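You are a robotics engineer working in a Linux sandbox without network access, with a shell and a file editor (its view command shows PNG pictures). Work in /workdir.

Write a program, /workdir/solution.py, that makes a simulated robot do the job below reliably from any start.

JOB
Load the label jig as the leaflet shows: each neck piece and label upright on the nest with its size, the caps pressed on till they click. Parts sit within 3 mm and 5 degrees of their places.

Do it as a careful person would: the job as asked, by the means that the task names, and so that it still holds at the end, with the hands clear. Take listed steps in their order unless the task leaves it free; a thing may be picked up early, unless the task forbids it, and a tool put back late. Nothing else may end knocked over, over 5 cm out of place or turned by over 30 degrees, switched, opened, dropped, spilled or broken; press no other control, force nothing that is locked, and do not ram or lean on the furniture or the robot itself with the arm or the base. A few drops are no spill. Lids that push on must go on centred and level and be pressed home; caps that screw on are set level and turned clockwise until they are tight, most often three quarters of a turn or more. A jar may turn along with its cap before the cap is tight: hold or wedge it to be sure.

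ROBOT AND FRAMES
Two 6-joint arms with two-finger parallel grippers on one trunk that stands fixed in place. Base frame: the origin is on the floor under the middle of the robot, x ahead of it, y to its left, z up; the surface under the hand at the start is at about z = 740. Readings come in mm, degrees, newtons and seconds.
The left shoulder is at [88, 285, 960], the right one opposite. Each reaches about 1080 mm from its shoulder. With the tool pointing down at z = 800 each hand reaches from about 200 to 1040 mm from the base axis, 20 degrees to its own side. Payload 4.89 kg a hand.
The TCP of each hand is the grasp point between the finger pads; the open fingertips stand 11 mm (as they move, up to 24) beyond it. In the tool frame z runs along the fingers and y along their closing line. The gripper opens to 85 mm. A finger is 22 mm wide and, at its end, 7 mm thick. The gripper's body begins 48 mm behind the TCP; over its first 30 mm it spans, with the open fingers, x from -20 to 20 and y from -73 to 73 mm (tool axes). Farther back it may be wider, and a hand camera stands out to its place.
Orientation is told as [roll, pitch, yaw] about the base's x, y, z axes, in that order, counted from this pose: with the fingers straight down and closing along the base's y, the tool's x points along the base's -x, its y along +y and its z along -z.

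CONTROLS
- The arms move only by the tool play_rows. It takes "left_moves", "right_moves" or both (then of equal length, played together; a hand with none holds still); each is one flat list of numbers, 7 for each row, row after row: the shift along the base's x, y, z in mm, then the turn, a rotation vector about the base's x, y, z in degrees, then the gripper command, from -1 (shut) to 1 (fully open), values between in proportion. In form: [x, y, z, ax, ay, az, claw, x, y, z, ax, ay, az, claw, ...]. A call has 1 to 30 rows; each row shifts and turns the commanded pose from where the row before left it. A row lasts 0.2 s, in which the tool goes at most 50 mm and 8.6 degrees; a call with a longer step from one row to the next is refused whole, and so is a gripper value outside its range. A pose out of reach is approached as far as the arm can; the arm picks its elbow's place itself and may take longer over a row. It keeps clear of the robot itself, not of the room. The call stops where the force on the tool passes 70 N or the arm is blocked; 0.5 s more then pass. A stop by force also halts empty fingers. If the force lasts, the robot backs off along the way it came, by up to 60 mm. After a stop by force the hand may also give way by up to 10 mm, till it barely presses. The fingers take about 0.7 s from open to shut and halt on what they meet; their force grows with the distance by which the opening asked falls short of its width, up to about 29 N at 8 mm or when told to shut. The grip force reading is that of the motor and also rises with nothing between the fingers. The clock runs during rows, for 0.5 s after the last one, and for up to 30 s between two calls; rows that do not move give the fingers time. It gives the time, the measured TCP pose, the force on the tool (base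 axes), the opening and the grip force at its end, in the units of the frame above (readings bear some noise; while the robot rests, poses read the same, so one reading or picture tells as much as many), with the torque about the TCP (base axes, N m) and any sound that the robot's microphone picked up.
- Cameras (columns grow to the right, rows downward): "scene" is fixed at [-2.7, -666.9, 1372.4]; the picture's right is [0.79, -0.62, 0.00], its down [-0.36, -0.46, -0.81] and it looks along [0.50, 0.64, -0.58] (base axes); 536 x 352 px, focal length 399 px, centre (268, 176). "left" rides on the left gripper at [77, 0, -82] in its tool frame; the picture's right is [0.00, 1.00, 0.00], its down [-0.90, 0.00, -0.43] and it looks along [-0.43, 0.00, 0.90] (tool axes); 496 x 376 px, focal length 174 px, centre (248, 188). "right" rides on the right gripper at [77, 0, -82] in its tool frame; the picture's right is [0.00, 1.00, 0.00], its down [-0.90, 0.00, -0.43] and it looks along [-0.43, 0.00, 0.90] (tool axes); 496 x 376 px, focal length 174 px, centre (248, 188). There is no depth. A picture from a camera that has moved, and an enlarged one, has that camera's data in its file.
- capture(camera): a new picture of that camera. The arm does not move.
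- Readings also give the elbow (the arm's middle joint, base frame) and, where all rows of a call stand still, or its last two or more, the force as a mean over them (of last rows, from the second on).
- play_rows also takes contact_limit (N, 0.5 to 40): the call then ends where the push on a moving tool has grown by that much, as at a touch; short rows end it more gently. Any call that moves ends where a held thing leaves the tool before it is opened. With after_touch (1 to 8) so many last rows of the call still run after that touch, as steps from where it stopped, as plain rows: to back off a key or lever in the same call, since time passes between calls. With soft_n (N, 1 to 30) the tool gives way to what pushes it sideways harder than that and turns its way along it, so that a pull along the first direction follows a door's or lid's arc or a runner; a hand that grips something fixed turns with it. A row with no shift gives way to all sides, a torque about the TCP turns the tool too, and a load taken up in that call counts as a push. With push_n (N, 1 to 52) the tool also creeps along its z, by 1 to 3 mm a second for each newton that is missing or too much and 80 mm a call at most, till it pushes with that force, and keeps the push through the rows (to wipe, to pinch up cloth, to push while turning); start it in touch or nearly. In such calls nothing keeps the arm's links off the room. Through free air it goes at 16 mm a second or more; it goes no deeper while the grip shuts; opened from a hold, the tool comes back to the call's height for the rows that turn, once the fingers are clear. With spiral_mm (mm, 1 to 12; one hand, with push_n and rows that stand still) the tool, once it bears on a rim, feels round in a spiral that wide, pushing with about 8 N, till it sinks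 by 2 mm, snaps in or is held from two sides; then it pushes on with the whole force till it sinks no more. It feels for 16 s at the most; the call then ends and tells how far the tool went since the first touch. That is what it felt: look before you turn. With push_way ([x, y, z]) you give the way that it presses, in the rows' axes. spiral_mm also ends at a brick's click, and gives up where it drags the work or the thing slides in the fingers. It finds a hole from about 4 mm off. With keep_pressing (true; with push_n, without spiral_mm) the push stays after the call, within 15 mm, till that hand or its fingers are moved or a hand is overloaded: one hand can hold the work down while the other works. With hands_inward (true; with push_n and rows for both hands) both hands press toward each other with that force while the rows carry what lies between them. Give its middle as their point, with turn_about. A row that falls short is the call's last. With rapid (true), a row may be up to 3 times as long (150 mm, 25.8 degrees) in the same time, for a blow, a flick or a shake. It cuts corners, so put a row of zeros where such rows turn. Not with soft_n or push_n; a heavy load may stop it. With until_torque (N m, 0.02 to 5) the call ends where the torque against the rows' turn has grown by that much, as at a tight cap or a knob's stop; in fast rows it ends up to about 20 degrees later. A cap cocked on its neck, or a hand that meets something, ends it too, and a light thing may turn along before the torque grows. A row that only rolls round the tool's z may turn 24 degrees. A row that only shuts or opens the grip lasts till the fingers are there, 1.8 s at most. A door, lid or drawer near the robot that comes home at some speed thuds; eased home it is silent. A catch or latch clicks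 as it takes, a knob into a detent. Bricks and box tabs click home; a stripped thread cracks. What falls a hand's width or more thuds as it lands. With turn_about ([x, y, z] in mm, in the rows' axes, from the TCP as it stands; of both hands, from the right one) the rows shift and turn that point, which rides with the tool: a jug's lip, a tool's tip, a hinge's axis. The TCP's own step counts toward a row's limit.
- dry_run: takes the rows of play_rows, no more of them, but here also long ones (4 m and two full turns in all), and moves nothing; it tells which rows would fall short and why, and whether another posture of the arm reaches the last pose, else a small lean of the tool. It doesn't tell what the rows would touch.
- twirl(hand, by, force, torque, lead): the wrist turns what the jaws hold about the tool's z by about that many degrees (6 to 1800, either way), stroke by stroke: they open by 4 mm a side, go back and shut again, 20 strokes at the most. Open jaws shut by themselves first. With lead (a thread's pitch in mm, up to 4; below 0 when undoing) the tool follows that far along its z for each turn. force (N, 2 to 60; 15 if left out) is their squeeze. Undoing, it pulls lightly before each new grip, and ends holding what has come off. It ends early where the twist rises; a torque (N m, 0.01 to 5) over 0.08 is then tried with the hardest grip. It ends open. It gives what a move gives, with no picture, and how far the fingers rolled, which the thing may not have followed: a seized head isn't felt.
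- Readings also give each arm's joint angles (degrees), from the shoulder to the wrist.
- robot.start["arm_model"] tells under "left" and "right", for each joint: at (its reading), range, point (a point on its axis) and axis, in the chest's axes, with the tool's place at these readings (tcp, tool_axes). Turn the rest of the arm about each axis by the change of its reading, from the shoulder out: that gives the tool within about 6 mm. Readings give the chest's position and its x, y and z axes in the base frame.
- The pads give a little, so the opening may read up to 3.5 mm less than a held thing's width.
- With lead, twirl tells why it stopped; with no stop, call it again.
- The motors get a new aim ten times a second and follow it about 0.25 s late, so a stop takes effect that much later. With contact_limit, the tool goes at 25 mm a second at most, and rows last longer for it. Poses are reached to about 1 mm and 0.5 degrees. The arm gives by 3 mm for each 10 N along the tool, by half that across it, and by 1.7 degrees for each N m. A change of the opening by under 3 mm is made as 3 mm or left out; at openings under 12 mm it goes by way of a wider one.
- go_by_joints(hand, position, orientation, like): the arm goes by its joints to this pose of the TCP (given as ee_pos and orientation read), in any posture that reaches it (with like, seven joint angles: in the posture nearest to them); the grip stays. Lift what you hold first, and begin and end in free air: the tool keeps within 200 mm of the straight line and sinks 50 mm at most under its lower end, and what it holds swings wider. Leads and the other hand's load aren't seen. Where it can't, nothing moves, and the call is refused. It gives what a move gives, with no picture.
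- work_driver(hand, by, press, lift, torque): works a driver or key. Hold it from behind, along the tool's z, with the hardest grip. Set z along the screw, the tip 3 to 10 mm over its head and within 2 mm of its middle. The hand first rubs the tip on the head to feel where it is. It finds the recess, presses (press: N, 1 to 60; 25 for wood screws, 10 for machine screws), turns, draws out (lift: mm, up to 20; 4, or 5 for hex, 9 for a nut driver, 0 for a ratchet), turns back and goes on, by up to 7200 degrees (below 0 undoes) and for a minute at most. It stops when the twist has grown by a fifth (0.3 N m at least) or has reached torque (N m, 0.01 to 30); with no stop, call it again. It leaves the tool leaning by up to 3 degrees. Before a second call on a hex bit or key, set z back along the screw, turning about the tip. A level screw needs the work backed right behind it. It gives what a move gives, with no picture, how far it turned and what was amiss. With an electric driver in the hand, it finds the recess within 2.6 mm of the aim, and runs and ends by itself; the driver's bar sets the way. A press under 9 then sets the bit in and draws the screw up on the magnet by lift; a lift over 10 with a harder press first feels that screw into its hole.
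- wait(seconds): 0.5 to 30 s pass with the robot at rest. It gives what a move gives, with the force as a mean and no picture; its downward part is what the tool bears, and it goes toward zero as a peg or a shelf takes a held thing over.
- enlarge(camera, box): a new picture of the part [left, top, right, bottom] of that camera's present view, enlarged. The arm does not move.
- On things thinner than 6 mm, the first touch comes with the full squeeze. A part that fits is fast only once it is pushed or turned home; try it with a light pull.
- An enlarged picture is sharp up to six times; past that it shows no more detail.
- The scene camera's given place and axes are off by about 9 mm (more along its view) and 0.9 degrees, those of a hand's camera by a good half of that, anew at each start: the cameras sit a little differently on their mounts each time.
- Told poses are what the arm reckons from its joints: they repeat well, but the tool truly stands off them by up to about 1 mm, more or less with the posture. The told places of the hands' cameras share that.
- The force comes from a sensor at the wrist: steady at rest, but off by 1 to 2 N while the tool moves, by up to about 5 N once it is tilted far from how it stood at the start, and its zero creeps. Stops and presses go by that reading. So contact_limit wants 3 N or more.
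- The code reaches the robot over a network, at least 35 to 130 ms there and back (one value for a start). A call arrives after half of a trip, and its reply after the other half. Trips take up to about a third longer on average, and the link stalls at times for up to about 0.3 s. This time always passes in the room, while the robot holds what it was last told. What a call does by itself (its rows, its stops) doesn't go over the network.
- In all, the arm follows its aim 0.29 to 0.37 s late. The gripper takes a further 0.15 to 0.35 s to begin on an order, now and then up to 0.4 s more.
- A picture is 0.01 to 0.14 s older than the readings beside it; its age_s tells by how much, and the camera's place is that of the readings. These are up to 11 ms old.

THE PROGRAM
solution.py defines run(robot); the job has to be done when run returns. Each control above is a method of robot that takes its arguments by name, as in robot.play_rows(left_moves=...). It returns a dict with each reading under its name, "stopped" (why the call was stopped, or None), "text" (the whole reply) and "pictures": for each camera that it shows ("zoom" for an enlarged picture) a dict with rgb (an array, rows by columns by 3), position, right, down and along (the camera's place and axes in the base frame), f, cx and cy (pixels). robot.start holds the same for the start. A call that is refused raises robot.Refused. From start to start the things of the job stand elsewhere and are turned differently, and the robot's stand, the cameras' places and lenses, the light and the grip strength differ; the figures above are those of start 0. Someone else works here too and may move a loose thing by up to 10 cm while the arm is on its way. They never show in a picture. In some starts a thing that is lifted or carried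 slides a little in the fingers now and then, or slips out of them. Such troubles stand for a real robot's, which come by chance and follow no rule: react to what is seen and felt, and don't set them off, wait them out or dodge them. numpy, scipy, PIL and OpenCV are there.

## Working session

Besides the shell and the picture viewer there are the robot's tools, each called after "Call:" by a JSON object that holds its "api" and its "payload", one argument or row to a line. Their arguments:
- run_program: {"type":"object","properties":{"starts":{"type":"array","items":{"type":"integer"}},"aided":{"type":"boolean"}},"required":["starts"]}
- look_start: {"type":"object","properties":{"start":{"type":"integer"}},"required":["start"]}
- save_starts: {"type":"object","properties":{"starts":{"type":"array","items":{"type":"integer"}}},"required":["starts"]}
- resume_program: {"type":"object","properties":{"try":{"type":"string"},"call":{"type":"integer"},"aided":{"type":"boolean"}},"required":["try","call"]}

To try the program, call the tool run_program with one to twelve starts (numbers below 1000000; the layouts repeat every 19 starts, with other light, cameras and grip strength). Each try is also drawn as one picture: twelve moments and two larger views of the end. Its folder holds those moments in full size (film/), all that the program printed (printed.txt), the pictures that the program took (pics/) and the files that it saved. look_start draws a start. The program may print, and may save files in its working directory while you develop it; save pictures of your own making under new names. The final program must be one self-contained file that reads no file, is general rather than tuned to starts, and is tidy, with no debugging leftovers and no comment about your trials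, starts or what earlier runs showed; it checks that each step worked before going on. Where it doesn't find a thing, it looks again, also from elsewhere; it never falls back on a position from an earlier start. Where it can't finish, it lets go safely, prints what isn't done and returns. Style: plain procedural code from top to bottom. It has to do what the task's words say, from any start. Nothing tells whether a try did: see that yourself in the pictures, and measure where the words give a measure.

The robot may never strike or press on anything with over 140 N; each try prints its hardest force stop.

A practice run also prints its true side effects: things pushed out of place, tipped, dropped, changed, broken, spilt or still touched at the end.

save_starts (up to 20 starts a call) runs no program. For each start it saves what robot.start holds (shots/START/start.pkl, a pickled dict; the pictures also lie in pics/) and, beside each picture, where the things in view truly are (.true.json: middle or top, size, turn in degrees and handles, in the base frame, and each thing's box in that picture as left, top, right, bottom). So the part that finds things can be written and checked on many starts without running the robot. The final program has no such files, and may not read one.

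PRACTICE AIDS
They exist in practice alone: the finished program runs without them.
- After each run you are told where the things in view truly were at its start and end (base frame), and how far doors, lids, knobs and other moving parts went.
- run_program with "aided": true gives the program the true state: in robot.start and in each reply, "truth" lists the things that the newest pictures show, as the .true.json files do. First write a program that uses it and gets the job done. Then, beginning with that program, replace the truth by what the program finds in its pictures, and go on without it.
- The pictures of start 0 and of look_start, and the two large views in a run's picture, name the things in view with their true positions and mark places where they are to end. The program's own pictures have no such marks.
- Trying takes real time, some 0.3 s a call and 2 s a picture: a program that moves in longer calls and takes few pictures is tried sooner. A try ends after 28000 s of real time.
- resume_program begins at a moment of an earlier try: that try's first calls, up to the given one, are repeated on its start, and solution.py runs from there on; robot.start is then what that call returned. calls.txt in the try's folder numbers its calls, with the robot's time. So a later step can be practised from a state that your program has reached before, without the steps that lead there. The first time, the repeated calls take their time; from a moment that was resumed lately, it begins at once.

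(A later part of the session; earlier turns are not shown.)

View /workdir/m1.png

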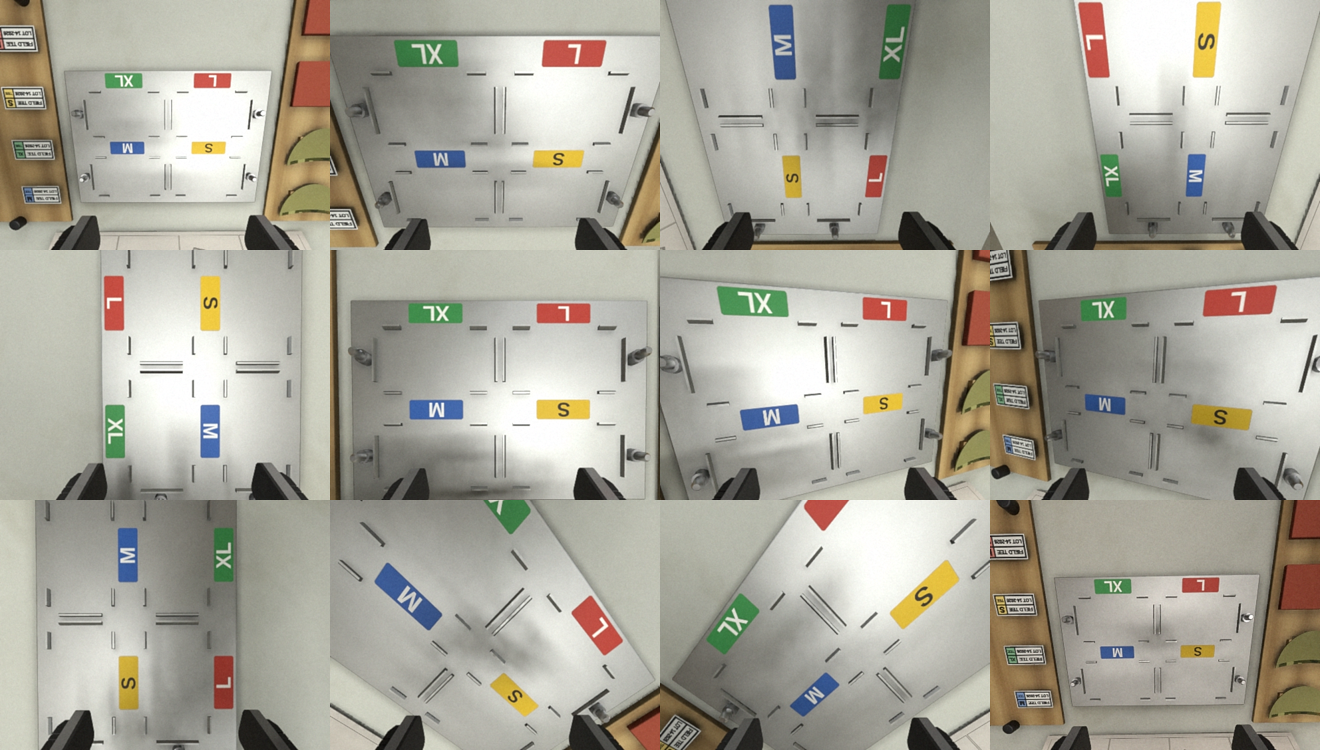

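```bash
cd /workdir; cat > dev/cal0.py <<'E'
import numpy as np, cv2, pickle, glob
from scipy.spatial.transform import Rotation as Rot
from scipy.optimize import least_squares
from scipy import ndimage as ndi
def frame(pic,c):
    M=np.stack([pic['right'],pic['down'],pic['along']],1)
    return np.array(pic['position'])+M@c[:3], M@Rot.from_rotvec(c[3:6],degrees=True).as_matrix()
def proj(pic,c,P):
    o,M=frame(pic,c); d=(np.asarray(P,float)-o)@M
    k=c[6] if len(c)>6 else 0
    return np.stack([pic['cx']-.5+pic['f']*(1+k)*d[...,0]/d[...,2],pic['cy']-.5+pic['f']*(1+k)*d[...,1]/d[...,2]],-1)
def ortho(pic,c,ctr,half,res):
    xs=np.arange(-half[0],half[0]+1e-6,res); ys=np.arange(-half[1],half[1]+1e-6,res)
    X,Y=np.meshgrid(ctr[0]-xs,ctr[1]-ys,indexing='ij')
    P=np.stack([X,Y,np.full_like(X,ctr[2])],-1)
    uv=proj(pic,c,P).astype(np.float32)
    return cv2.remap(np.asarray(pic['rgb']),uv[...,0],uv[...,1],cv2.INTER_LINEAR),P
def stick(pic,c,ctr):
    im,P=ortho(pic,c,ctr,(130,160),0.4)
    hsv=cv2.cvtColor(im,cv2.COLOR_RGB2HSV).astype(float); out={}
    for n,(a,b),xy in (('L',(170,10),(-85,62)),('S',(18,32),(5,62)),('XL',(55,85),(-85,-62)),('M',(100,120),(5,-62))):
        h=hsv[...,0]; m=((h>a)&(h<b) if a<b else (h>a)|(h<b))&(hsv[...,1]>70)&(hsv[...,2]>50)
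        m&=(abs(P[...,0]-ctr[0]-xy[0])<20)&(abs(P[...,1]-ctr[1]-xy[1])<38)
        m=ndi.binary_fill_holes(ndi.binary_closing(m,iterations=4)); l,k=ndi.label(m)
        if not k: continue
        m=l==np.argmax(np.bincount(l.ravel())[1:])+1
        q=P[m]
        if (im[ndi.binary_dilation(m,iterations=4)].sum(1)==0).any(): continue
        out[n]=(q.mean(0),np.ptp(q,axis=0),m.sum()*.16)
    return out
if __name__=='__main__':
  res={}
  for h in ('left','right'):
    pics=[pickle.load(open(f,'rb')) for f in sorted(glob.glob(f'runs/005_start4/{h}*.pkl'))]
    c=np.zeros(6); z=750; names=['L','S','XL','M']
    for it in range(3):
        obs=[]
        for p in pics:
            for n,(q,s,a) in stick(p,c,[495,-100,z]).items():
                if 700<a<1100: obs.append((p,names.index(n),proj(p,c,q),s,a))
        def r(x):
            return np.concatenate([proj(p,x[:6],[*x[7+2*i:9+2*i],x[6]])-uv for p,i,uv,_,_ in obs])
        s=least_squares(r,[*c,z,410,-38,500,-38,410,-162,500,-162]); c=s.x[:6]; z=s.x[6]
    print(h,len(obs),np.round(s.x[:7],2),np.round(s.x[7:].reshape(4,2)-[495,-100],2).tolist(),'rms',np.std(s.fun),np.median([o[3] for o in obs],0))
    print(np.round(s.fun,1))
    res[h]=(c,z)
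  pickle.dump(res,open('dev/cal4.pkl','wb'))
E
python3 dev/cal0.py
```

```text
left 42 [-2.5500e+00 -2.6600e+00  5.2000e-01 -3.7000e-01 -3.2000e-01  6.2000e-01
  7.5201e+02] [[-82.0, 59.55], [7.84, 59.7], [-81.95, -60.46], [8.01, -60.31]] rms 0.21589965418866358 [18.  50.2  0. ]
[ 0.1 -0.2  0.1 -0.1  0.  -0.2 -0.2 -0.1  0.2 -0.2  0.2 -0.   0.  -0.3
 -0.   0.1  0.3  0.2  0.2  0.1 -0.1  0.4  0.4  0.6  0.1 -0.   0.1 -0.2
  0.1  0.3  0.1  0.1  0.3 -0.2  0.1  0.1  0.1  0.1  0.2 -0.3  0.1 -0.
  0.   0.2  0.1 -0.1 -0.3  0.  -0.2  0.2 -0.1  0.1 -0.   0.1 -0.1  0.1
 -0.1 -0.1  0.1 -0.7  0.2 -0.2  0.4 -0.2 -0.3 -0.3 -0.3 -0.1 -0.4  0.1
 -0.3  0.2  0.  -0.2 -0.1 -0.1 -0.3 -0.3 -0.1  0.2 -0.3  0.4 -0.2  0.3]
right 40 [-4.550e+00  3.190e+00  3.050e+00 -4.100e-01  1.800e-01  3.000e-02
  7.526e+02] [[-81.52, 60.55], [8.59, 60.83], [-81.18, -59.63], [8.83, -59.36]] rms 0.18677393283681004 [18. 50.  0.]
[-0.  -0.1  0.  -0.  -0.1 -0.   0.3 -0.   0.1 -0.1  0.5 -0.1  0.3 -0.1
  0.  -0.1 -0.1 -0.2  0.  -0.4 -0.1 -0.2  0.2  0.1 -0.   0.1  0.1  0.
 -0.3  0.1 -0.3  0.2 -0.4 -0.  -0.4 -0.2  0.2 -0.3  0.1 -0.1 -0.2 -0.2
 -0.2 -0.2 -0.   0.3 -0.2  0.2  0.2  0.3  0.1  0.1 -0.1 -0.   0.4  0.
 -0.2  0.  -0.   0.1  0.1  0.1  0.  -0.   0.1  0.1  0.1  0.2 -0.3  0.
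 -0.3 -0.1 -0.1  0.   0.2  0.  -0.   0.2  0.   0.2]
```

```bash
cd /workdir; cat > dev/geo.py <<'E'
import sys; sys.path.insert(0,'dev')
from cal0 import *
cal=pickle.load(open('dev/cal4.pkl','rb'))
def grid(im,P,ctr,step=10):
    im=im.copy()
    xs=P[:,0,0]-ctr[0]; ys=P[0,:,1]-ctr[1]
    for v in range(-300,300,step):
        i=np.argmin(abs(xs-v))
        if abs(xs[i]-v)<.2: cv2.line(im,(0,i),(8,i),(0,0,255),1); cv2.putText(im,str(v),(9,i+4),0,.35,(0,0,255))
        j=np.argmin(abs(ys-v))
        if abs(ys[j]-v)<.2: cv2.line(im,(j,0),(j,8),(0,0,255),1); cv2.putText(im,str(v),(j-12,20),0,.35,(0,0,255))
    return im
if __name__=='__main__':
    p=pickle.load(open('runs/005_start4/left05.pkl','rb')); c,z=cal['left']
    ctr=[495.0,-100.35,z]
    im,P=ortho(p,c,ctr,(100,150),0.25)
    cv2.imwrite('m1.png',grid(im,P,ctr)[:,:,::-1]); print(frame(p,c)[0]-ctr)
    # leaflet
    p=pickle.load(open('runs/004_start10/z00.pkl','rb')); im=np.ascontiguousarray(p['rgb'][::-1,::-1])
    src=np.float32([[175.3,166],[455,163.7],[451,350.3],[177.3,351.8]]); dst=np.float32([[20,20],[1140,20],[1140,780],[20,780]])
    H=cv2.getPerspectiveTransform(src,dst)
    # use sharper zoom
    q=pickle.load(open('runs/004_start10/z04.pkl','rb')); im2=np.ascontiguousarray(q['rgb'][::-1,::-1])
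    k=p['f']/q['f']
    A=np.array([[k,0,(495-(p['cx']-.5))-k*(495-(q['cx']-.5))],[0,k,(375-(p['cy']-.5))-k*(375-(q['cy']-.5))],[0,0,1]])
    o=cv2.warpPerspective(im,H,(1160,800),flags=cv2.INTER_CUBIC); o2=cv2.warpPerspective(im2,H@A,(1160,800),flags=cv2.INTER_CUBIC)
    m=cv2.erode(o2.max(2),np.ones((9,9)))>0; o[m]=o2[m]
    o=np.clip(o*1.8,0,255).astype(np.uint8)
    X,Y=np.meshgrid(100-np.arange(800)/4,145-np.arange(1160)/4,indexing='ij')
    cv2.imwrite('m2.png',grid(o,np.stack([X,Y],-1),[0,0])[:440,:,::-1])
E
python3 dev/geo.py
```

```text
[ 23.34257334  -2.79874358 189.84182335]
```

View /workdir/m1.png

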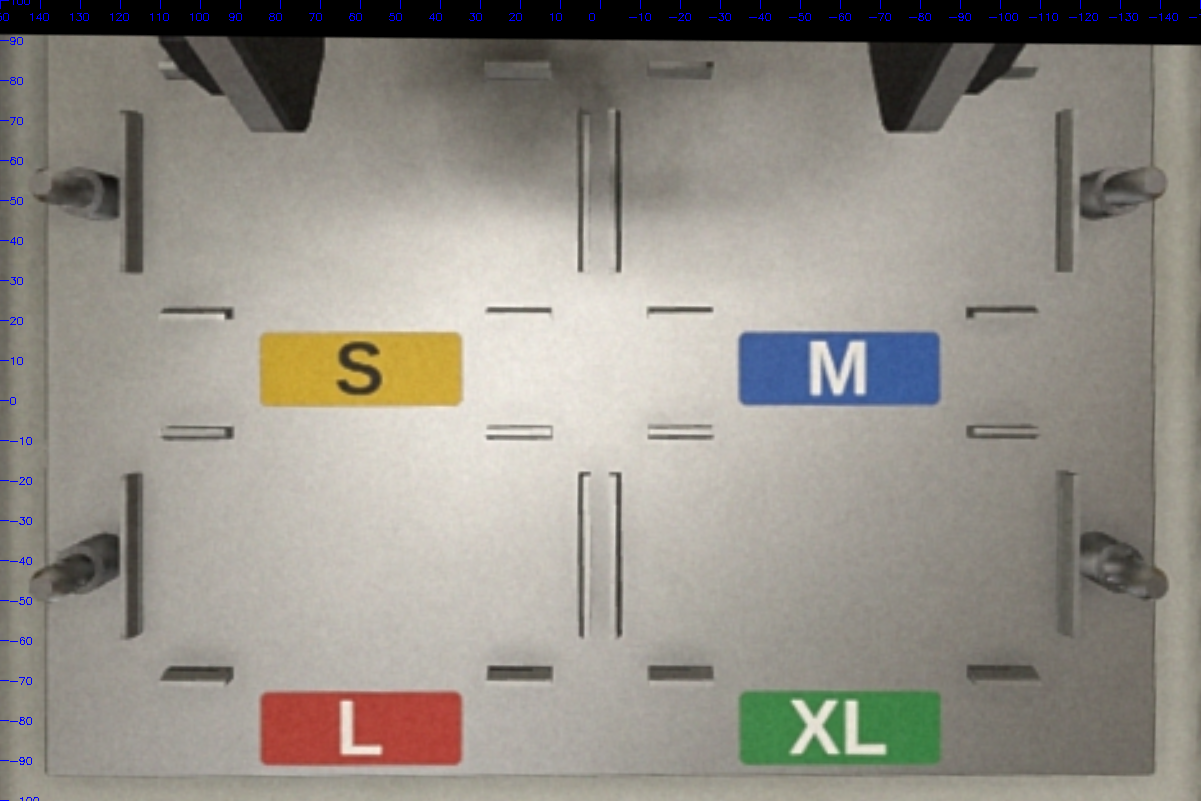

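View /workdir/m2.png

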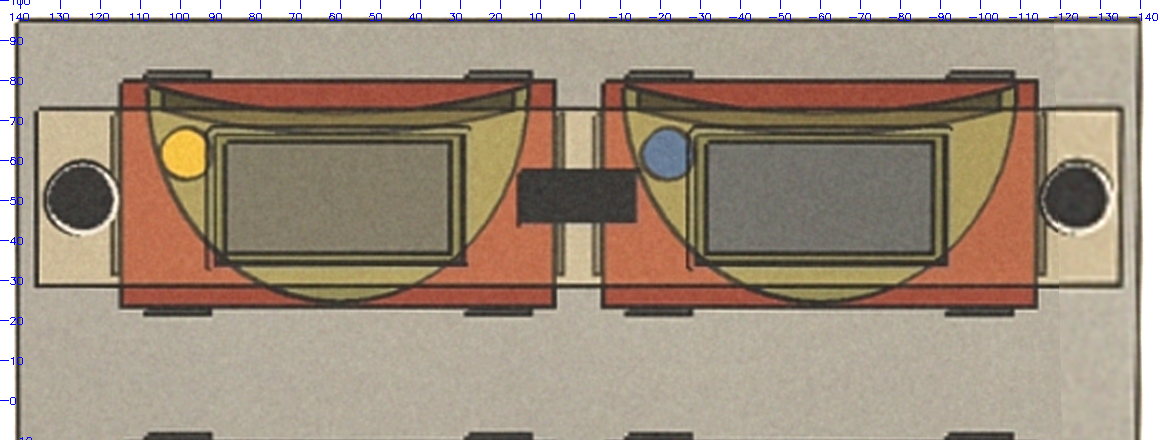

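```bash
cd /workdir; cat > dev/lib1.py <<'E'
import numpy as np, cv2, time, pickle
from scipy.spatial.transform import Rotation as Rot
R0=np.diag([-1.,1.,-1.])
S={}
def rot_of(o): return Rot.from_euler('xyz',o,degrees=True)
def reach(g): return np.interp(g,[0,18,30,40,50,60,70,85],[24.2,24.5,23.8,22.7,21.2,19.1,16.4,11.2])
def init(robot):
    S['robot']=robot; S['last']=robot.start; S['n']=0
    for h in ('left','right'): S[h]=min(1,robot.start[h+'_finger_gap']/42.5-1)
def brief(r,h):
    return ' '.join(f"{r.get(h+'_'+k)}" for k in ['ee_pos','orientation','wrist_force','finger_gap','gripper_force'])+f" t={r['t']} {(r['stopped'] or '')[:60]} "+' '.join(l for l in r['text'].split('\n') if 'sound' in l or 'heard' in l or 'click' in l)
def pos(h): return np.array(S['last'][h+'_ee_pos'],float)
def move(h,p=None,o=None,gap=None,step=40,rest=0,**kw):
    d=np.zeros(3) if p is None else np.array(p,float)-pos(h)
    w=np.zeros(3) if o is None else (rot_of(o)*rot_of(S['last'][h+'_orientation']).inv()).as_rotvec(degrees=True)
    g=S[h] if gap is None else float(np.clip(gap/42.5-1,-1,1))
    n=int(max(1,np.ceil(np.linalg.norm(d)/step),np.ceil(np.linalg.norm(w)/8)))
    rows=[[*(d/n),*(w/n),g]]*n+[[0,0,0,0,0,0,g]]*rest
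    for i in range(0,len(rows),30):
        rep=S['robot'].play_rows(**{h+'_moves':[float(v) for row in rows[i:i+30] for v in row]},**kw)
        if rep['stopped']: break
    S[h]=g; S['last']=rep
    return rep
def fine(h,p,o,gap=None):
    for i in range(4):
        r=move(h,p,o,gap,rest=1)
        if np.linalg.norm(pos(h)-p)<.3: break
    print('fine',i,np.round(pos(h)-p,1),r[h+'_orientation'])
def up(h,d,**k): return move(h,pos(h)+[0,0,d],**k)
def say(t,r,h): print(t,brief(r,h))
def keep(name,pic):
    pickle.dump({k:pic[k] for k in pic},open(name+'.pkl','wb'))
    cv2.imwrite(name+'.png',np.asarray(pic['rgb'])[:,:,::-1])
def snap(h,name,k=2.5,v=215):
    w,hh=496/k/2,376/k/2
    z=S['robot'].enlarge(camera=h,box=[248-w,v-hh,248+w,v+hh])['pictures']['zoom']
    z['ee']=pos(h); z['ori']=S['last'][h+'_orientation']; z['gap']=S['last'][h+'_finger_gap']
    keep(f"s{S['n']:02d}_{name}",z); S['n']+=1
E
cat > dev/e1.py <<'E'
def pick(h,name,x,y,yaw,tipz,w,op,sq):
    z=tipz+reach(w)
    move(h,[x,y,850],[0,0,yaw],op)
    fine(h,[x,y,z+35],[0,0,yaw]); snap(h,name+'_pre',v=205)
    fine(h,[x,y,z+12],[0,0,yaw])
    say('down',move(h,[x,y,z],step=5,contact_limit=5),h)
    say('grip',move(h,gap=sq,rest=2),h)
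    say('lift',up(h,15,step=5),h); snap(h,name+'_held',v=235)
    say('lift',up(h,40),h)
    return z
def place(h,name,x,y,yaw,z,op):
    move(h,[x,y,830],[0,0,yaw])
    fine(h,[x,y,z+15],[0,0,yaw]); snap(h,name+'_over',v=235)
    say('down',move(h,[x,y,z-3],step=2,contact_limit=4),h)
    say('open',move(h,gap=op,rest=2),h)
    up(h,10,step=5); up(h,30); snap(h,name+'_done',v=205)
def run(robot):
    init(robot)
    move('right',[450,-480,1000],[0,0,0])
    h='left'
    pick(h,'pad',418,126-.35,90,750,55,70,48)
    place(h,'pad',495+52,-100.35+60,90,754+reach(55),66)
    pick(h,'neck',585-3,127-.35,90,753,48,62,44)
    place(h,'neck',495+52-3,-100.35+60,90,760+reach(48),58)
    move(h,[450,300,950],[0,0,0])
    h='right'
    pick(h,'label',435.6,-296.4,-90,753.5,28,42,25)
    place(h,'label',495.6+51,-99.4+60,-90,762+reach(28),38)
E
cat dev/lib1.py dev/e1.py > solution.py
```

```text
(no output)
```

Call:
{"api": "run_program", "payload": {
  "starts": [4]
}}

```text
start 4: the program ran to its end; ended at 98 s after 77 calls; force stops 0; side effects: none; picture: runs/006_start4/film.png
truly, at the start (base frame, mm): label jig plate middle [495.0, -100.0, 757.0], turned -90.0 degrees; silicone pad middle [418.0, 264.0, 752.0], turned -90.0 degrees; small neck piece middle [585.0, 127.0, 756.0], turned -90.0 degrees; small neck label middle [435.0, -297.0, 755.0], turned -90.0 degrees; silicone pad middle [418.0, 126.0, 752.0], turned -90.0 degrees; medium neck piece middle [502.0, 127.0, 756.0], turned -90.0 degrees; medium neck label middle [575.0, -297.0, 755.0], turned -90.0 degrees; silicone pad middle [332.0, 264.0, 752.0], turned -90.0 degrees; large neck piece middle [585.0, 263.0, 756.0], turned -90.0 degrees; large neck label middle [365.0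, -297.0, 755.0], turned -90.0 degrees; silicone pad middle [332.0, 126.0, 752.0], turned -90.0 degrees; extra large neck piece middle [502.0, 263.0, 756.0], turned -90.0 degrees; extra large neck label middle [505.0, -297.0, 755.0], turned -90.0 degrees; window guide middle [460.0, -425.0, 765.0], turned 0.0 degrees; window guide middle [460.0, -500.0, 765.0], turned 0.0 degrees; clamp cap middle [623.0, -343.0, 756.0], turned -10.0 degrees
truly, at the end (base frame, mm): label jig plate middle [495.0, -100.0, 757.0], turned -90.0 degrees; silicone pad middle [418.0, 264.0, 752.0], turned -90.0 degrees; small neck piece middle [546.0, -40.0, 761.0], turned -90.0 degrees; small neck label middle [434.0, -297.0, 755.0], turned -90.0 degrees; silicone pad middle [547.0, -40.0, 756.0], turned -90.0 degrees; medium neck piece middle [502.0, 127.0, 756.0], turned -90.0 degrees; medium neck label middle [575.0, -297.0, 755.0], turned -90.0 degrees; silicone pad middle [332.0, 264.0, 752.0], turned -90.0 degrees; large neck piece middle [585.0, 263.0, 756.0], turned -90.0 degrees; large neck label middle [365.0, -297.0, 755.0], turned -90.0 degrees; silicone pad middle [332.0, 126.0, 752.0], turned -90.0 degrees; extra large neck piece middle [502.0, 263.0, 756.0], turned -90.0 degrees; extra large neck label middle [505.0, -297.0, 755.0], turned -90.0 degrees; window guide middle [460.0, -425.0, 765.0], turned 0.0 degrees; window guide middle [460.0, -500.0, 765.0], turned 0.0 degrees; clamp cap middle [623.0, -343.0, 756.0], turned -10.0 degrees
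fine 3 [ 0.6  0.2 -0.1] [0.3, -0.3, 90.3]
fine 3 [ 0.3 -0.5  0.1] [0.0, 0.3, 90.2]
down [417.8, 125.7, 770.9] [0.0, 0.3, 90.2] [-0.7, 0.0, 0.0] 70.5 0.1 t=16.6  
grip [417.9, 125.7, 771.2] [-0.1, 0.4, 90.2] [-1.4, 0.9, 2.3] 54.5 17.9 t=19.0  
lift [417.7, 125.7, 785.5] [-0.1, 0.3, 90.2] [-0.9, -0.3, -0.8] 54.5 17.2 t=20.4  
lift [417.3, 126.1, 825.2] [-0.1, 0.3, 90.2] [-0.2, -0.4, -1.0] 54.5 17.1 t=21.5  
fine 1 [-0.1 -0.1 -0. ] [0.0, -0.3, 90.0]
down [547.3, -40.3, 774.9] [-0.1, 0.0, 90.0] [-0.8, -0.2, 0.8] 54.5 17.7 t=28.9 stopped in row 9 (left hand): the force on the tool changed  
open [547.2, -40.3, 774.9] [-0.1, 0.0, 90.0] [-0.5, -0.4, 0.2] 66.1 0.1 t=30.6  
fine 2 [ 0.1 -0.1  0. ] [-0.1, 0.0, 90.0]
fine 3 [0.2 1.  0.8] [0.3, -0.2, 90.0]
down [581.9, 126.6, 774.4] [0.3, -0.2, 90.0] [-0.1, 0.2, -0.3] 62.1 0.1 t=44.7  
grip [581.9, 126.6, 774.1] [0.3, -0.2, 90.0] [-0.3, 0.2, 0.0] 48.4 12.4 t=46.5  
lift [581.6, 126.4, 789.2] [0.4, -0.2, 90.0] [-0.6, -0.1, -0.5] 48.4 11.8 t=47.8  
lift [581.5, 126.5, 829.1] [0.4, -0.2, 90.0] [-0.2, 0.1, -0.4] 48.4 12.5 t=48.9  
fine 3 [ 0.2 -0.1 -0.2] [0.2, -0.1, 90.0]
down [543.7, -40.5, 781.3] [0.2, -0.1, 90.0] [-0.4, 0.3, -0.1] 48.4 11.8 t=58.1 stopped in row 9 (left hand): the force on the tool changed  
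open [543.7, -40.5, 781.4] [0.2, -0.1, 90.0] [-0.3, 0.2, 0.0] 58.0 0.0 t=59.9  
fine 3 [-0.4  0.4  0.3] [0.2, -0.3, -90.3]
fine 3 [-0.7 -0.1 -0.1] [-0.2, 0.0, -89.9]
down [436.1, -296.4, 777.6] [-0.2, 0.0, -89.9] [0.3, -0.1, 0.5] 41.5 0.1 t=79.4  
grip [436.0, -296.4, 777.6] [-0.2, 0.0, -89.9] [0.3, -0.3, 0.6] 24.9 0.0 t=81.2  
lift [435.7, -296.3, 792.1] [-0.2, 0.0, -89.9] [0.0, 0.2, 0.0] 24.9 0.0 t=82.6  
lift [435.4, -296.5, 832.4] [-0.2, 0.0, -89.9] [-0.1, -0.1, 0.5] 24.9 0.0 t=83.7  
fine 3 [ 0.1  0.2 -0.6] [-0.2, -0.3, -89.7]
down [547.1, -39.2, 785.5] [-0.2, -0.3, -89.7] [0.0, 0.1, 1.8] 24.9 0.3 t=93.7 stopped in row 9 (right hand): the force on the tool changed 
open [547.1, -39.1, 785.5] [-0.2, -0.3, -89.7] [-0.2, 0.1, 1.2] 37.7 0.1 t=95.5
```

```bash
cd /workdir; cat > mont.py <<'E'
import sys
from PIL import Image, ImageDraw
out=sys.argv[1]; n=int(sys.argv[2]); k=float(sys.argv[3]); fs=sys.argv[4:]
ims=[Image.open(f).convert('RGB') for f in fs]
ims=[i.resize((int(i.width*k),int(i.height*k)),Image.LANCZOS) for i in ims]
w=max(i.width for i in ims);h=max(i.height for i in ims)
im=Image.new('RGB',(w*n,h*((len(ims)+n-1)//n)))
for i,x in enumerate(ims):
    im.paste(x,(w*(i%n),h*(i//n)))
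    ImageDraw.Draw(im).text((w*(i%n)+3,h*(i//n)+2),fs[i].split('/')[-1][:-4],fill=(0,255,255))
im.save(out)
E
python3 mont.py m1.png 4 .75 runs/006_start4/s[0-9]*.png
```

```text
(no output)
```

View /workdir/m1.png

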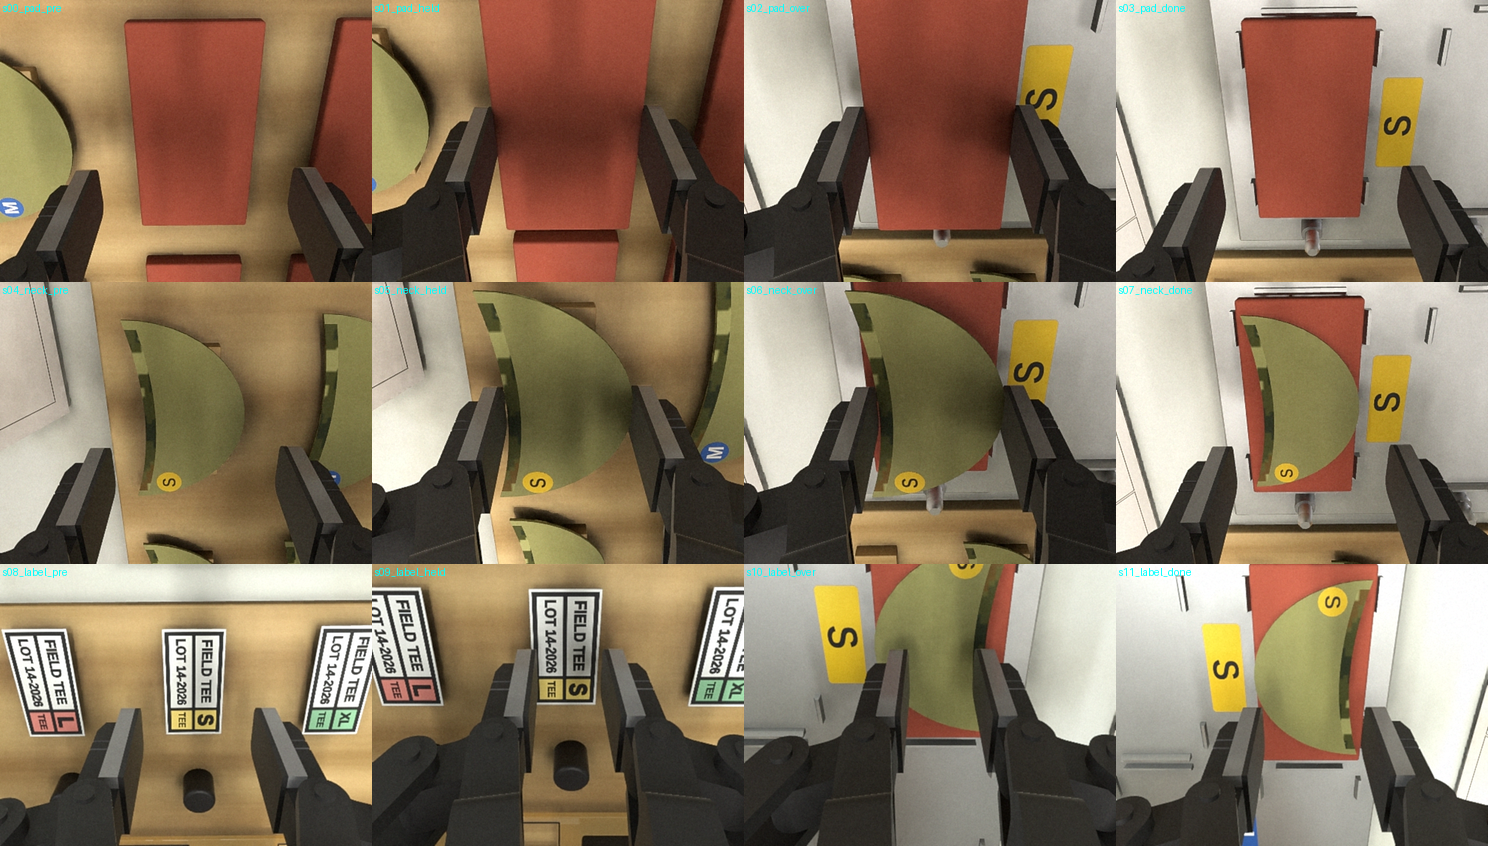

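```bash
cd /workdir; cat > dev/e1.py <<'E'
def run(robot):
    init(robot)
    h='right'
    for x,tip,sq in ((435.6,752.5,25),(505.6,751,25),(575.6,749.5,26.5),(365.6,751,22)):
        y=-296.4; z=tip+24
        move(h,[x,y,820],[0,0,-90],40)
        fine(h,[x,y,z+12],[0,0,-90])
        say('down',move(h,[x,y,z],step=5,contact_limit=5),h)
        snap(h,'open',6,v=222)
        say('grip',move(h,gap=sq,rest=2),h); snap(h,'grip',6,v=222)
        say('lift',up(h,15,step=5),h); snap(h,'held',6,v=222)
        up(h,-14,step=5); move(h,gap=40,rest=2); up(h,30)
E
cat dev/lib1.py dev/e1.py > solution.py
```

```text
(no output)
```

Call:
{"api": "run_program", "payload": {
  "starts": [4]
}}

```text
start 4: the program ran to its end; ended at 60 s after 53 calls; force stops 0; side effects: none; picture: runs/007_start4/film.png
truly, at the start (base frame, mm): label jig plate middle [495.0, -100.0, 757.0], turned -90.0 degrees; silicone pad middle [418.0, 264.0, 752.0], turned -90.0 degrees; small neck piece middle [585.0, 127.0, 756.0], turned -90.0 degrees; small neck label middle [435.0, -297.0, 755.0], turned -90.0 degrees; silicone pad middle [418.0, 126.0, 752.0], turned -90.0 degrees; medium neck piece middle [502.0, 127.0, 756.0], turned -90.0 degrees; medium neck label middle [575.0, -297.0, 755.0], turned -90.0 degrees; silicone pad middle [332.0, 264.0, 752.0], turned -90.0 degrees; large neck piece middle [585.0, 263.0, 756.0], turned -90.0 degrees; large neck label middle [365.0, -297.0, 755.0], turned -90.0 degrees; silicone pad middle [332.0, 126.0, 752.0], turned -90.0 degrees; extra large neck piece middle [502.0, 263.0, 756.0], turned -90.0 degrees; extra large neck label middle [505.0, -297.0, 755.0], turned -90.0 degrees; window guide middle [460.0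, -425.0, 765.0], turned 0.0 degrees; window guide middle [460.0, -500.0, 765.0], turned 0.0 degrees; clamp cap middle [623.0, -343.0, 756.0], turned -10.0 degrees
truly, at the end (base frame, mm): label jig plate middle [495.0, -100.0, 757.0], turned -90.0 degrees; silicone pad middle [418.0, 264.0, 752.0], turned -90.0 degrees; small neck piece middle [585.0, 127.0, 756.0], turned -90.0 degrees; small neck label middle [435.0, -297.0, 755.0], turned -90.0 degrees; silicone pad middle [418.0, 126.0, 752.0], turned -90.0 degrees; medium neck piece middle [502.0, 127.0, 756.0], turned -90.0 degrees; medium neck label middle [576.0, -297.0, 755.0], turned -90.0 degrees; silicone pad middle [332.0, 264.0, 752.0], turned -90.0 degrees; large neck piece middle [585.0, 263.0, 756.0], turned -90.0 degrees; large neck label middle [366.0, -297.0, 755.0], turned -90.0 degrees; silicone pad middle [332.0, 126.0, 752.0], turned -90.0 degrees; extra large neck piece middle [502.0, 263.0, 756.0], turned -90.0 degrees; extra large neck label middle [505.0, -297.0, 755.0], turned -90.0 degrees; window guide middle [460.0, -425.0, 765.0], turned 0.0 degrees; window guide middle [460.0, -500.0, 765.0], turned 0.0 degrees; clamp cap middle [623.0, -343.0, 756.0], turned -10.0 degrees
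fine 3 [-0.1 -0.7  0.6] [0.0, 0.4, -90.3]
down [435.4, -295.6, 775.9] [0.0, 0.4, -90.3] [0.1, -0.4, 0.6] 40.0 0.1 t=9.3  
grip [435.4, -295.6, 776.0] [0.0, 0.4, -90.3] [0.1, -0.6, 0.6] 28.1 17.0 t=11.2  
lift [435.2, -295.7, 790.7] [0.0, 0.4, -90.3] [-0.1, -0.2, 0.0] 28.1 17.6 t=12.7  
fine 3 [0.3 0.  0.1] [0.1, -0.3, -89.9]
down [505.1, -295.8, 774.7] [0.1, -0.3, -89.9] [-0.3, -0.5, 0.8] 40.0 0.1 t=24.3  
grip [505.0, -295.8, 774.7] [0.1, -0.3, -89.9] [-0.1, -0.2, 0.8] 28.1 17.2 t=26.4  
lift [505.0, -295.8, 789.8] [0.1, -0.3, -89.9] [0.5, -0.2, 0.5] 28.1 17.5 t=27.9  
fine 0 [0.1 0.  0.1] [0.3, 0.1, -90.4]
down [575.9, -296.4, 773.3] [0.3, 0.1, -90.4] [0.6, 0.1, 0.3] 40.0 0.0 t=36.0  
grip [575.9, -296.4, 773.4] [0.3, 0.1, -90.4] [0.5, 0.2, 0.4] 28.1 28.8 t=37.8  
lift [575.9, -296.6, 787.7] [0.3, 0.1, -90.4] [0.2, -0.1, 0.4] 28.1 28.6 t=39.3  
fine 3 [-0.7  0.  -0.3] [-0.3, -0.2, -90.0]
down [365.4, -296.6, 775.3] [-0.3, -0.2, -90.0] [0.3, -0.1, 0.2] 39.7 0.0 t=51.7  
grip [365.4, -296.5, 775.4] [-0.3, -0.2, -90.0] [0.3, -0.2, 0.2] 28.1 18.1 t=53.8  
lift [365.3, -296.8, 790.3] [-0.3, -0.1, -90.0] [-0.1, 0.8, -0.4] 28.1 17.8 t=55.3
```

```bash
cd /workdir; python3 mont.py m1.png 3 .75 runs/007_start4/s[0-9]*.png
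```

```text
(no output)
```

View /workdir/m1.png

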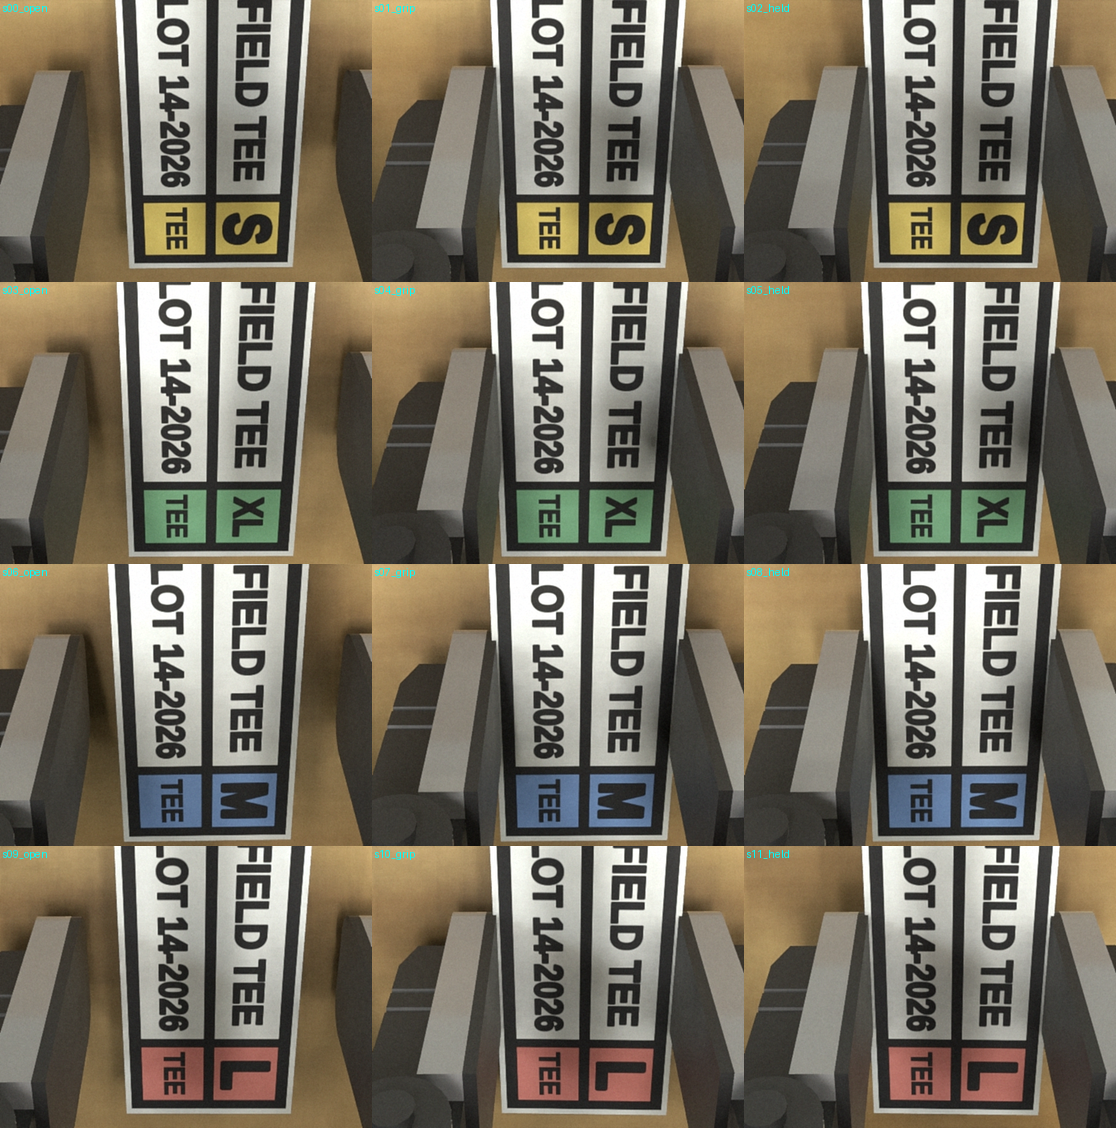

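```bash
cd /workdir; cat > dev/e1.py <<'E'
def pick(h,name,x,y,yaw,tipz,w,op,sq):
    z=tipz+reach(w)
    move(h,[x,y,850],[0,0,yaw],op)
    move(h,[x,y,z+12],[0,0,yaw],rest=1)
    say('down',move(h,[x,y,z],step=5,contact_limit=5),h)
    say('grip',move(h,gap=sq,rest=2),h)
    say('lift',up(h,40),h)
def place(h,name,x,y,yaw,z,op):
    move(h,[x,y,830],[0,0,yaw])
    move(h,[x,y,z+15],[0,0,yaw],rest=1)
    say('down',move(h,[x,y,z-3],step=2,contact_limit=4),h)
    say('open',move(h,gap=op,rest=2),h)
    up(h,40)
def run(robot):
    init(robot)
    move('right',[450,-480,1000],[0,0,0])
    h='left'
    pick(h,'pad',418,126-.35,90,750,55,70,48)
    place(h,'pad',495+52,-100.35+60,90,754+reach(55),66)
    pick(h,'pad',418,264-.35,90,750,55,70,48)
    place(h,'pad',495+52,-100.35-60,90,754+reach(55),66)
    pick(h,'neck',585-3,127-.35,90,752,48,62,44)
    place(h,'neck',495+52-2.5,-100.35+60,90,760+reach(48),58)
    pick(h,'neck',502-3,127-.35,90,752,48,62,44)
    place(h,'neck',495+52-2.5,-100.35-60,90,760+reach(48),58)
    move(h,[450,300,950],[0,0,0])
    h='right'
    move(h,[500,-425,900],[0,0,0],85)
    for x in (460-100,460,460+100):
        move(h,[x+70,-425,830],[0,25,0],rest=1); snap(h,'guide',2.5,v=160)
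    move(h,[460.6,-424.4,850],[0,0,0],40,rest=1); snap(h,'gpre',1.3,v=150)
    pick(h,'guide',460.6,-424.4,0,762,14,40,0); snap(h,'gheld',1.3,v=150)
    move(h,[495.6+51,-99.4,840],[0,0,90])
    fine(h,[495.6+51,-99.4,812],[0,0,90]); snap(h,'gover',1.3,v=150)
    say('down',move(h,[495.6+51,-99.4,785],step=2,contact_limit=4),h); snap(h,'gdown',1.3,v=150)
    say('open',move(h,gap=40,rest=2),h)
    up(h,50); move(h,gap=85); snap(h,'gdone',1.3,v=150)
    move(h,[623,-343,830],[0,0,0],50,rest=1); snap(h,'cap',4,v=205)
    pick(h,'cap',623.6,-342.4,0,753,18,40,0); snap(h,'cheld',4,v=215)
    move(h,[495.6+51,-99.4-124,830],[0,0,0]); snap(h,'cover',4,v=195)
    fine(h,[495.6+51,-99.4-124,808],[0,0,0]); snap(h,'cover',4,v=215)
    say('down',move(h,[495.6+51,-99.4-124,785],step=2,contact_limit=4),h); snap(h,'cdown',4,v=215)
    for i in range(8):
        r=up(h,-2,step=2,rest=2); say('push',r,h)
        if r[h+'_wrist_force'][2]>45: break
    print(r['text'])
    snap(h,'cpushed',4,v=215)
    up(h,3)
    say('open',move(h,gap=40,rest=2),h)
    up(h,30); snap(h,'cdone',4,v=205)
E
cat dev/lib1.py dev/e1.py > solution.py
```

```text
(no output)
```

Call:
{"api": "run_program", "payload": {
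  "starts": [4]
}}

```text
start 4: the program ran to its end; ended at 143 s after 99 calls; force stops 0; side effects: none; picture: runs/008_start4/film.png
truly, at the start (base frame, mm): label jig plate middle [495.0, -100.0, 757.0], turned -90.0 degrees; silicone pad middle [418.0, 264.0, 752.0], turned -90.0 degrees; small neck piece middle [585.0, 127.0, 756.0], turned -90.0 degrees; small neck label middle [435.0, -297.0, 755.0], turned -90.0 degrees; silicone pad middle [418.0, 126.0, 752.0], turned -90.0 degrees; medium neck piece middle [502.0, 127.0, 756.0], turned -90.0 degrees; medium neck label middle [575.0, -297.0, 755.0], turned -90.0 degrees; silicone pad middle [332.0, 264.0, 752.0], turned -90.0 degrees; large neck piece middle [585.0, 263.0, 756.0], turned -90.0 degrees; large neck label middle [365.0, -297.0, 755.0], turned -90.0 degrees; silicone pad middle [332.0, 126.0, 752.0], turned -90.0 degrees; extra large neck piece middle [502.0, 263.0, 756.0], turned -90.0 degrees; extra large neck label middle [505.0, -297.0, 755.0], turned -90.0 degrees; window guide middle [460.0, -425.0, 765.0], turned 0.0 degrees; window guide middle [460.0, -500.0, 765.0], turned 0.0 degrees; clamp cap middle [623.0, -343.0, 756.0], turned -10.0 degrees
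truly, at the end (base frame, mm): label jig plate middle [495.0, -100.0, 757.0], turned -90.0 degrees; silicone pad middle [548.0, -160.0, 756.0], turned -90.0 degrees; small neck piece middle [548.0, -40.0, 761.0], turned -90.0 degrees; small neck label middle [435.0, -297.0, 755.0], turned -90.0 degrees; silicone pad middle [547.0, -39.0, 756.0], turned -90.0 degrees; medium neck piece middle [548.0, -161.0, 761.0], turned -89.0 degrees; medium neck label middle [575.0, -297.0, 755.0], turned -90.0 degrees; silicone pad middle [332.0, 264.0, 752.0], turned -90.0 degrees; large neck piece middle [585.0, 263.0, 756.0], turned -90.0 degrees; large neck label middle [365.0, -297.0, 755.0], turned -90.0 degrees; silicone pad middle [332.0, 126.0, 752.0], turned -90.0 degrees; extra large neck piece middle [502.0, 263.0, 756.0], turned -90.0 degrees; extra large neck label middle [505.0, -297.0, 755.0], turned -90.0 degrees; window guide middle [547.0, -99.0, 772.0], turned 90.0 degrees; window guide middle [460.0, -500.0, 765.0], turned 0.0 degrees; clamp cap middle [546.0, -224.0, 773.0], turned -21.0 degrees
.1, 0.0] [0.2, -0.2, 0.8] 40.9 0.0 t=87.0  
grip [460.1, -425.1, 786.3] [0.5, 0.1, 0.0] [0.4, -0.2, 0.8] 13.9 29.5 t=89.2  
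lift [460.1, -423.9, 826.3] [0.5, 0.1, 0.0] [-0.1, -0.1, 0.0] 13.9 30.1 t=90.2  
fine 3 [-0.1 -0.9 -0.9] [-0.3, 0.2, 90.0]
down [546.4, -98.8, 793.2] [-0.3, 0.1, 90.0] [0.0, 0.3, 0.9] 13.9 30.1 t=101.7 stopped in row 12 (right hand): the force on the tool change 
open [546.4, -98.8, 793.2] [-0.3, 0.1, 90.0] [0.4, 0.1, 0.4] 40.0 0.1 t=104.0  
down [623.6, -342.4, 777.5] [-0.1, -0.2, 0.4] [0.7, 0.2, 0.5] 40.3 0.0 t=115.2  
grip [623.6, -342.4, 777.5] [-0.1, -0.2, 0.4] [0.2, 0.3, 0.5] 17.7 29.7 t=117.2  
lift [623.8, -342.5, 817.1] [-0.1, -0.1, 0.4] [0.1, -0.6, 0.2] 17.7 29.7 t=118.2  
fine 3 [-0.7  0.9  0.4] [0.0, 0.1, 0.4]
down [546.7, -223.4, 795.7] [0.0, 0.1, 0.4] [0.5, 0.0, 1.5] 17.7 29.5 t=127.3 stopped in row 9 (right hand): the force on the tool changed 
push [546.8, -223.4, 795.6] [0.0, 0.1, 0.4] [-0.6, -0.7, 5.2] 17.7 30.0 t=128.9  
push [547.0, -223.5, 795.4] [0.0, 0.0, 0.4] [-1.9, -1.0, 10.5] 17.7 29.5 t=130.2  
push [546.6, -223.6, 794.2] [0.0, 0.1, 0.4] [-4.2, -1.6, 13.9] 17.7 29.9 t=131.6  heard: snap
push [546.6, -223.6, 794.0] [0.0, 0.0, 0.4] [-4.1, -1.2, 18.1] 17.7 29.8 t=133.0  
push [547.2, -223.8, 792.5] [0.0, 0.0, 0.4] [-3.7, -1.8, 17.1] 17.7 29.2 t=134.4  
push [547.5, -223.7, 790.0] [0.0, 0.0, 0.4] [-2.3, -1.0, 16.1] 17.7 30.4 t=135.8  
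push [547.8, -223.6, 789.2] [0.0, -0.1, 0.4] [-1.7, -2.5, 17.9] 17.7 29.3 t=137.1  
push [547.8, -223.6, 789.1] [0.0, -0.1, 0.4] [-2.8, -2.8, 22.8] 17.7 29.3 t=138.5  
t: 138.5
left_ee_pos: [449.5, 299.1, 949.8]
left_orientation: [0.2, 0.2, 0.1]
left_wrist_force: [-0.4, -0.2, -0.3]
left_mean force: [-0.32, -0.21, -0.26]
left_wrist_torque: [0.04, -0.08, 0.0]
left_finger_gap: 57.7
left_gripper_force: 0.0
left_joint angles: [-1.8, -7.6, 0.0, 126.5, 118.6, 90.2, -1.7]
left_elbow: [3.8, 411.0, 1380.9]
right_ee_pos: [547.8, -223.6, 789.1]
right_orientation: [0.0, -0.1, 0.4]
right_wrist_force: [-2.8, -2.8, 22.8]
right_mean force: [-2.91, -3.0, 22.52]
right_wrist_torque: [-0.04, 0.2, 0.02]
right_finger_gap: 17.7
right_gripper_force: 29.3
right_joint angles: [7.2, 24.6, 0.0, 119.1, 143.8, 90.0, 6.7]
right_elbow: [234.1, -391.0, 1347.1]
right joints allow a turn about the tool's z of: [160.0, -180.0]
chest position: [-0.2, 0.1, 959.9]
chest axes: [[1.0, 0.0, 0.0005], [0.0, 1.0, -0.0001], [-0.0005, 0.0001, 1.0]]
open [547.7, -223.6, 789.1] [0.0, -0.2, 0.4] [0.5, -0.4, 0.5] 40.0 0.1 t=141.8
```

```bash
cd /workdir; python3 mont.py m1.png 4 .75 runs/008_start4/s[0-9]*.png; grep -E '^(down|grip|push|open|fine)' runs/008_start4/printed.txt | tail -22 | cut -c1-170
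```

```text
down [499.1, 126.9, 773.0] [0.1, -0.4, 89.7] [-0.2, -0.1, -0.1] 62.1 0.0 t=58.9  
grip [499.1, 126.9, 773.1] [0.1, -0.4, 89.7] [-0.3, -0.2, 0.1] 48.4 11.4 t=60.7  
down [544.6, -160.7, 781.0] [0.1, -0.1, 90.2] [0.0, 0.1, 0.9] 48.4 11.8 t=68.2 stopped in row 10 (left hand): the force on the tool changed 
open [544.5, -160.7, 780.9] [0.1, -0.1, 90.2] [-0.3, 0.3, 0.2] 57.7 0.0 t=69.9  
down [460.2, -425.1, 786.2] [0.5, 0.1, 0.0] [0.2, -0.2, 0.8] 40.9 0.0 t=87.0  
grip [460.1, -425.1, 786.3] [0.5, 0.1, 0.0] [0.4, -0.2, 0.8] 13.9 29.5 t=89.2  
fine 3 [-0.1 -0.9 -0.9] [-0.3, 0.2, 90.0]
down [546.4, -98.8, 793.2] [-0.3, 0.1, 90.0] [0.0, 0.3, 0.9] 13.9 30.1 t=101.7 stopped in row 12 (right hand): the force on the tool change 
open [546.4, -98.8, 793.2] [-0.3, 0.1, 90.0] [0.4, 0.1, 0.4] 40.0 0.1 t=104.0  
down [623.6, -342.4, 777.5] [-0.1, -0.2, 0.4] [0.7, 0.2, 0.5] 40.3 0.0 t=115.2  
grip [623.6, -342.4, 777.5] [-0.1, -0.2, 0.4] [0.2, 0.3, 0.5] 17.7 29.7 t=117.2  
fine 3 [-0.7  0.9  0.4] [0.0, 0.1, 0.4]
down [546.7, -223.4, 795.7] [0.0, 0.1, 0.4] [0.5, 0.0, 1.5] 17.7 29.5 t=127.3 stopped in row 9 (right hand): the force on the tool changed 
push [546.8, -223.4, 795.6] [0.0, 0.1, 0.4] [-0.6, -0.7, 5.2] 17.7 30.0 t=128.9  
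push [547.0, -223.5, 795.4] [0.0, 0.0, 0.4] [-1.9, -1.0, 10.5] 17.7 29.5 t=130.2  
push [546.6, -223.6, 794.2] [0.0, 0.1, 0.4] [-4.2, -1.6, 13.9] 17.7 29.9 t=131.6  heard: snap
push [546.6, -223.6, 794.0] [0.0, 0.0, 0.4] [-4.1, -1.2, 18.1] 17.7 29.8 t=133.0  
push [547.2, -223.8, 792.5] [0.0, 0.0, 0.4] [-3.7, -1.8, 17.1] 17.7 29.2 t=134.4  
push [547.5, -223.7, 790.0] [0.0, 0.0, 0.4] [-2.3, -1.0, 16.1] 17.7 30.4 t=135.8  
push [547.8, -223.6, 789.2] [0.0, -0.1, 0.4] [-1.7, -2.5, 17.9] 17.7 29.3 t=137.1  
push [547.8, -223.6, 789.1] [0.0, -0.1, 0.4] [-2.8, -2.8, 22.8] 17.7 29.3 t=138.5  
open [547.7, -223.6, 789.1] [0.0, -0.2, 0.4] [0.5, -0.4, 0.5] 40.0 0.1 t=141.8  
```

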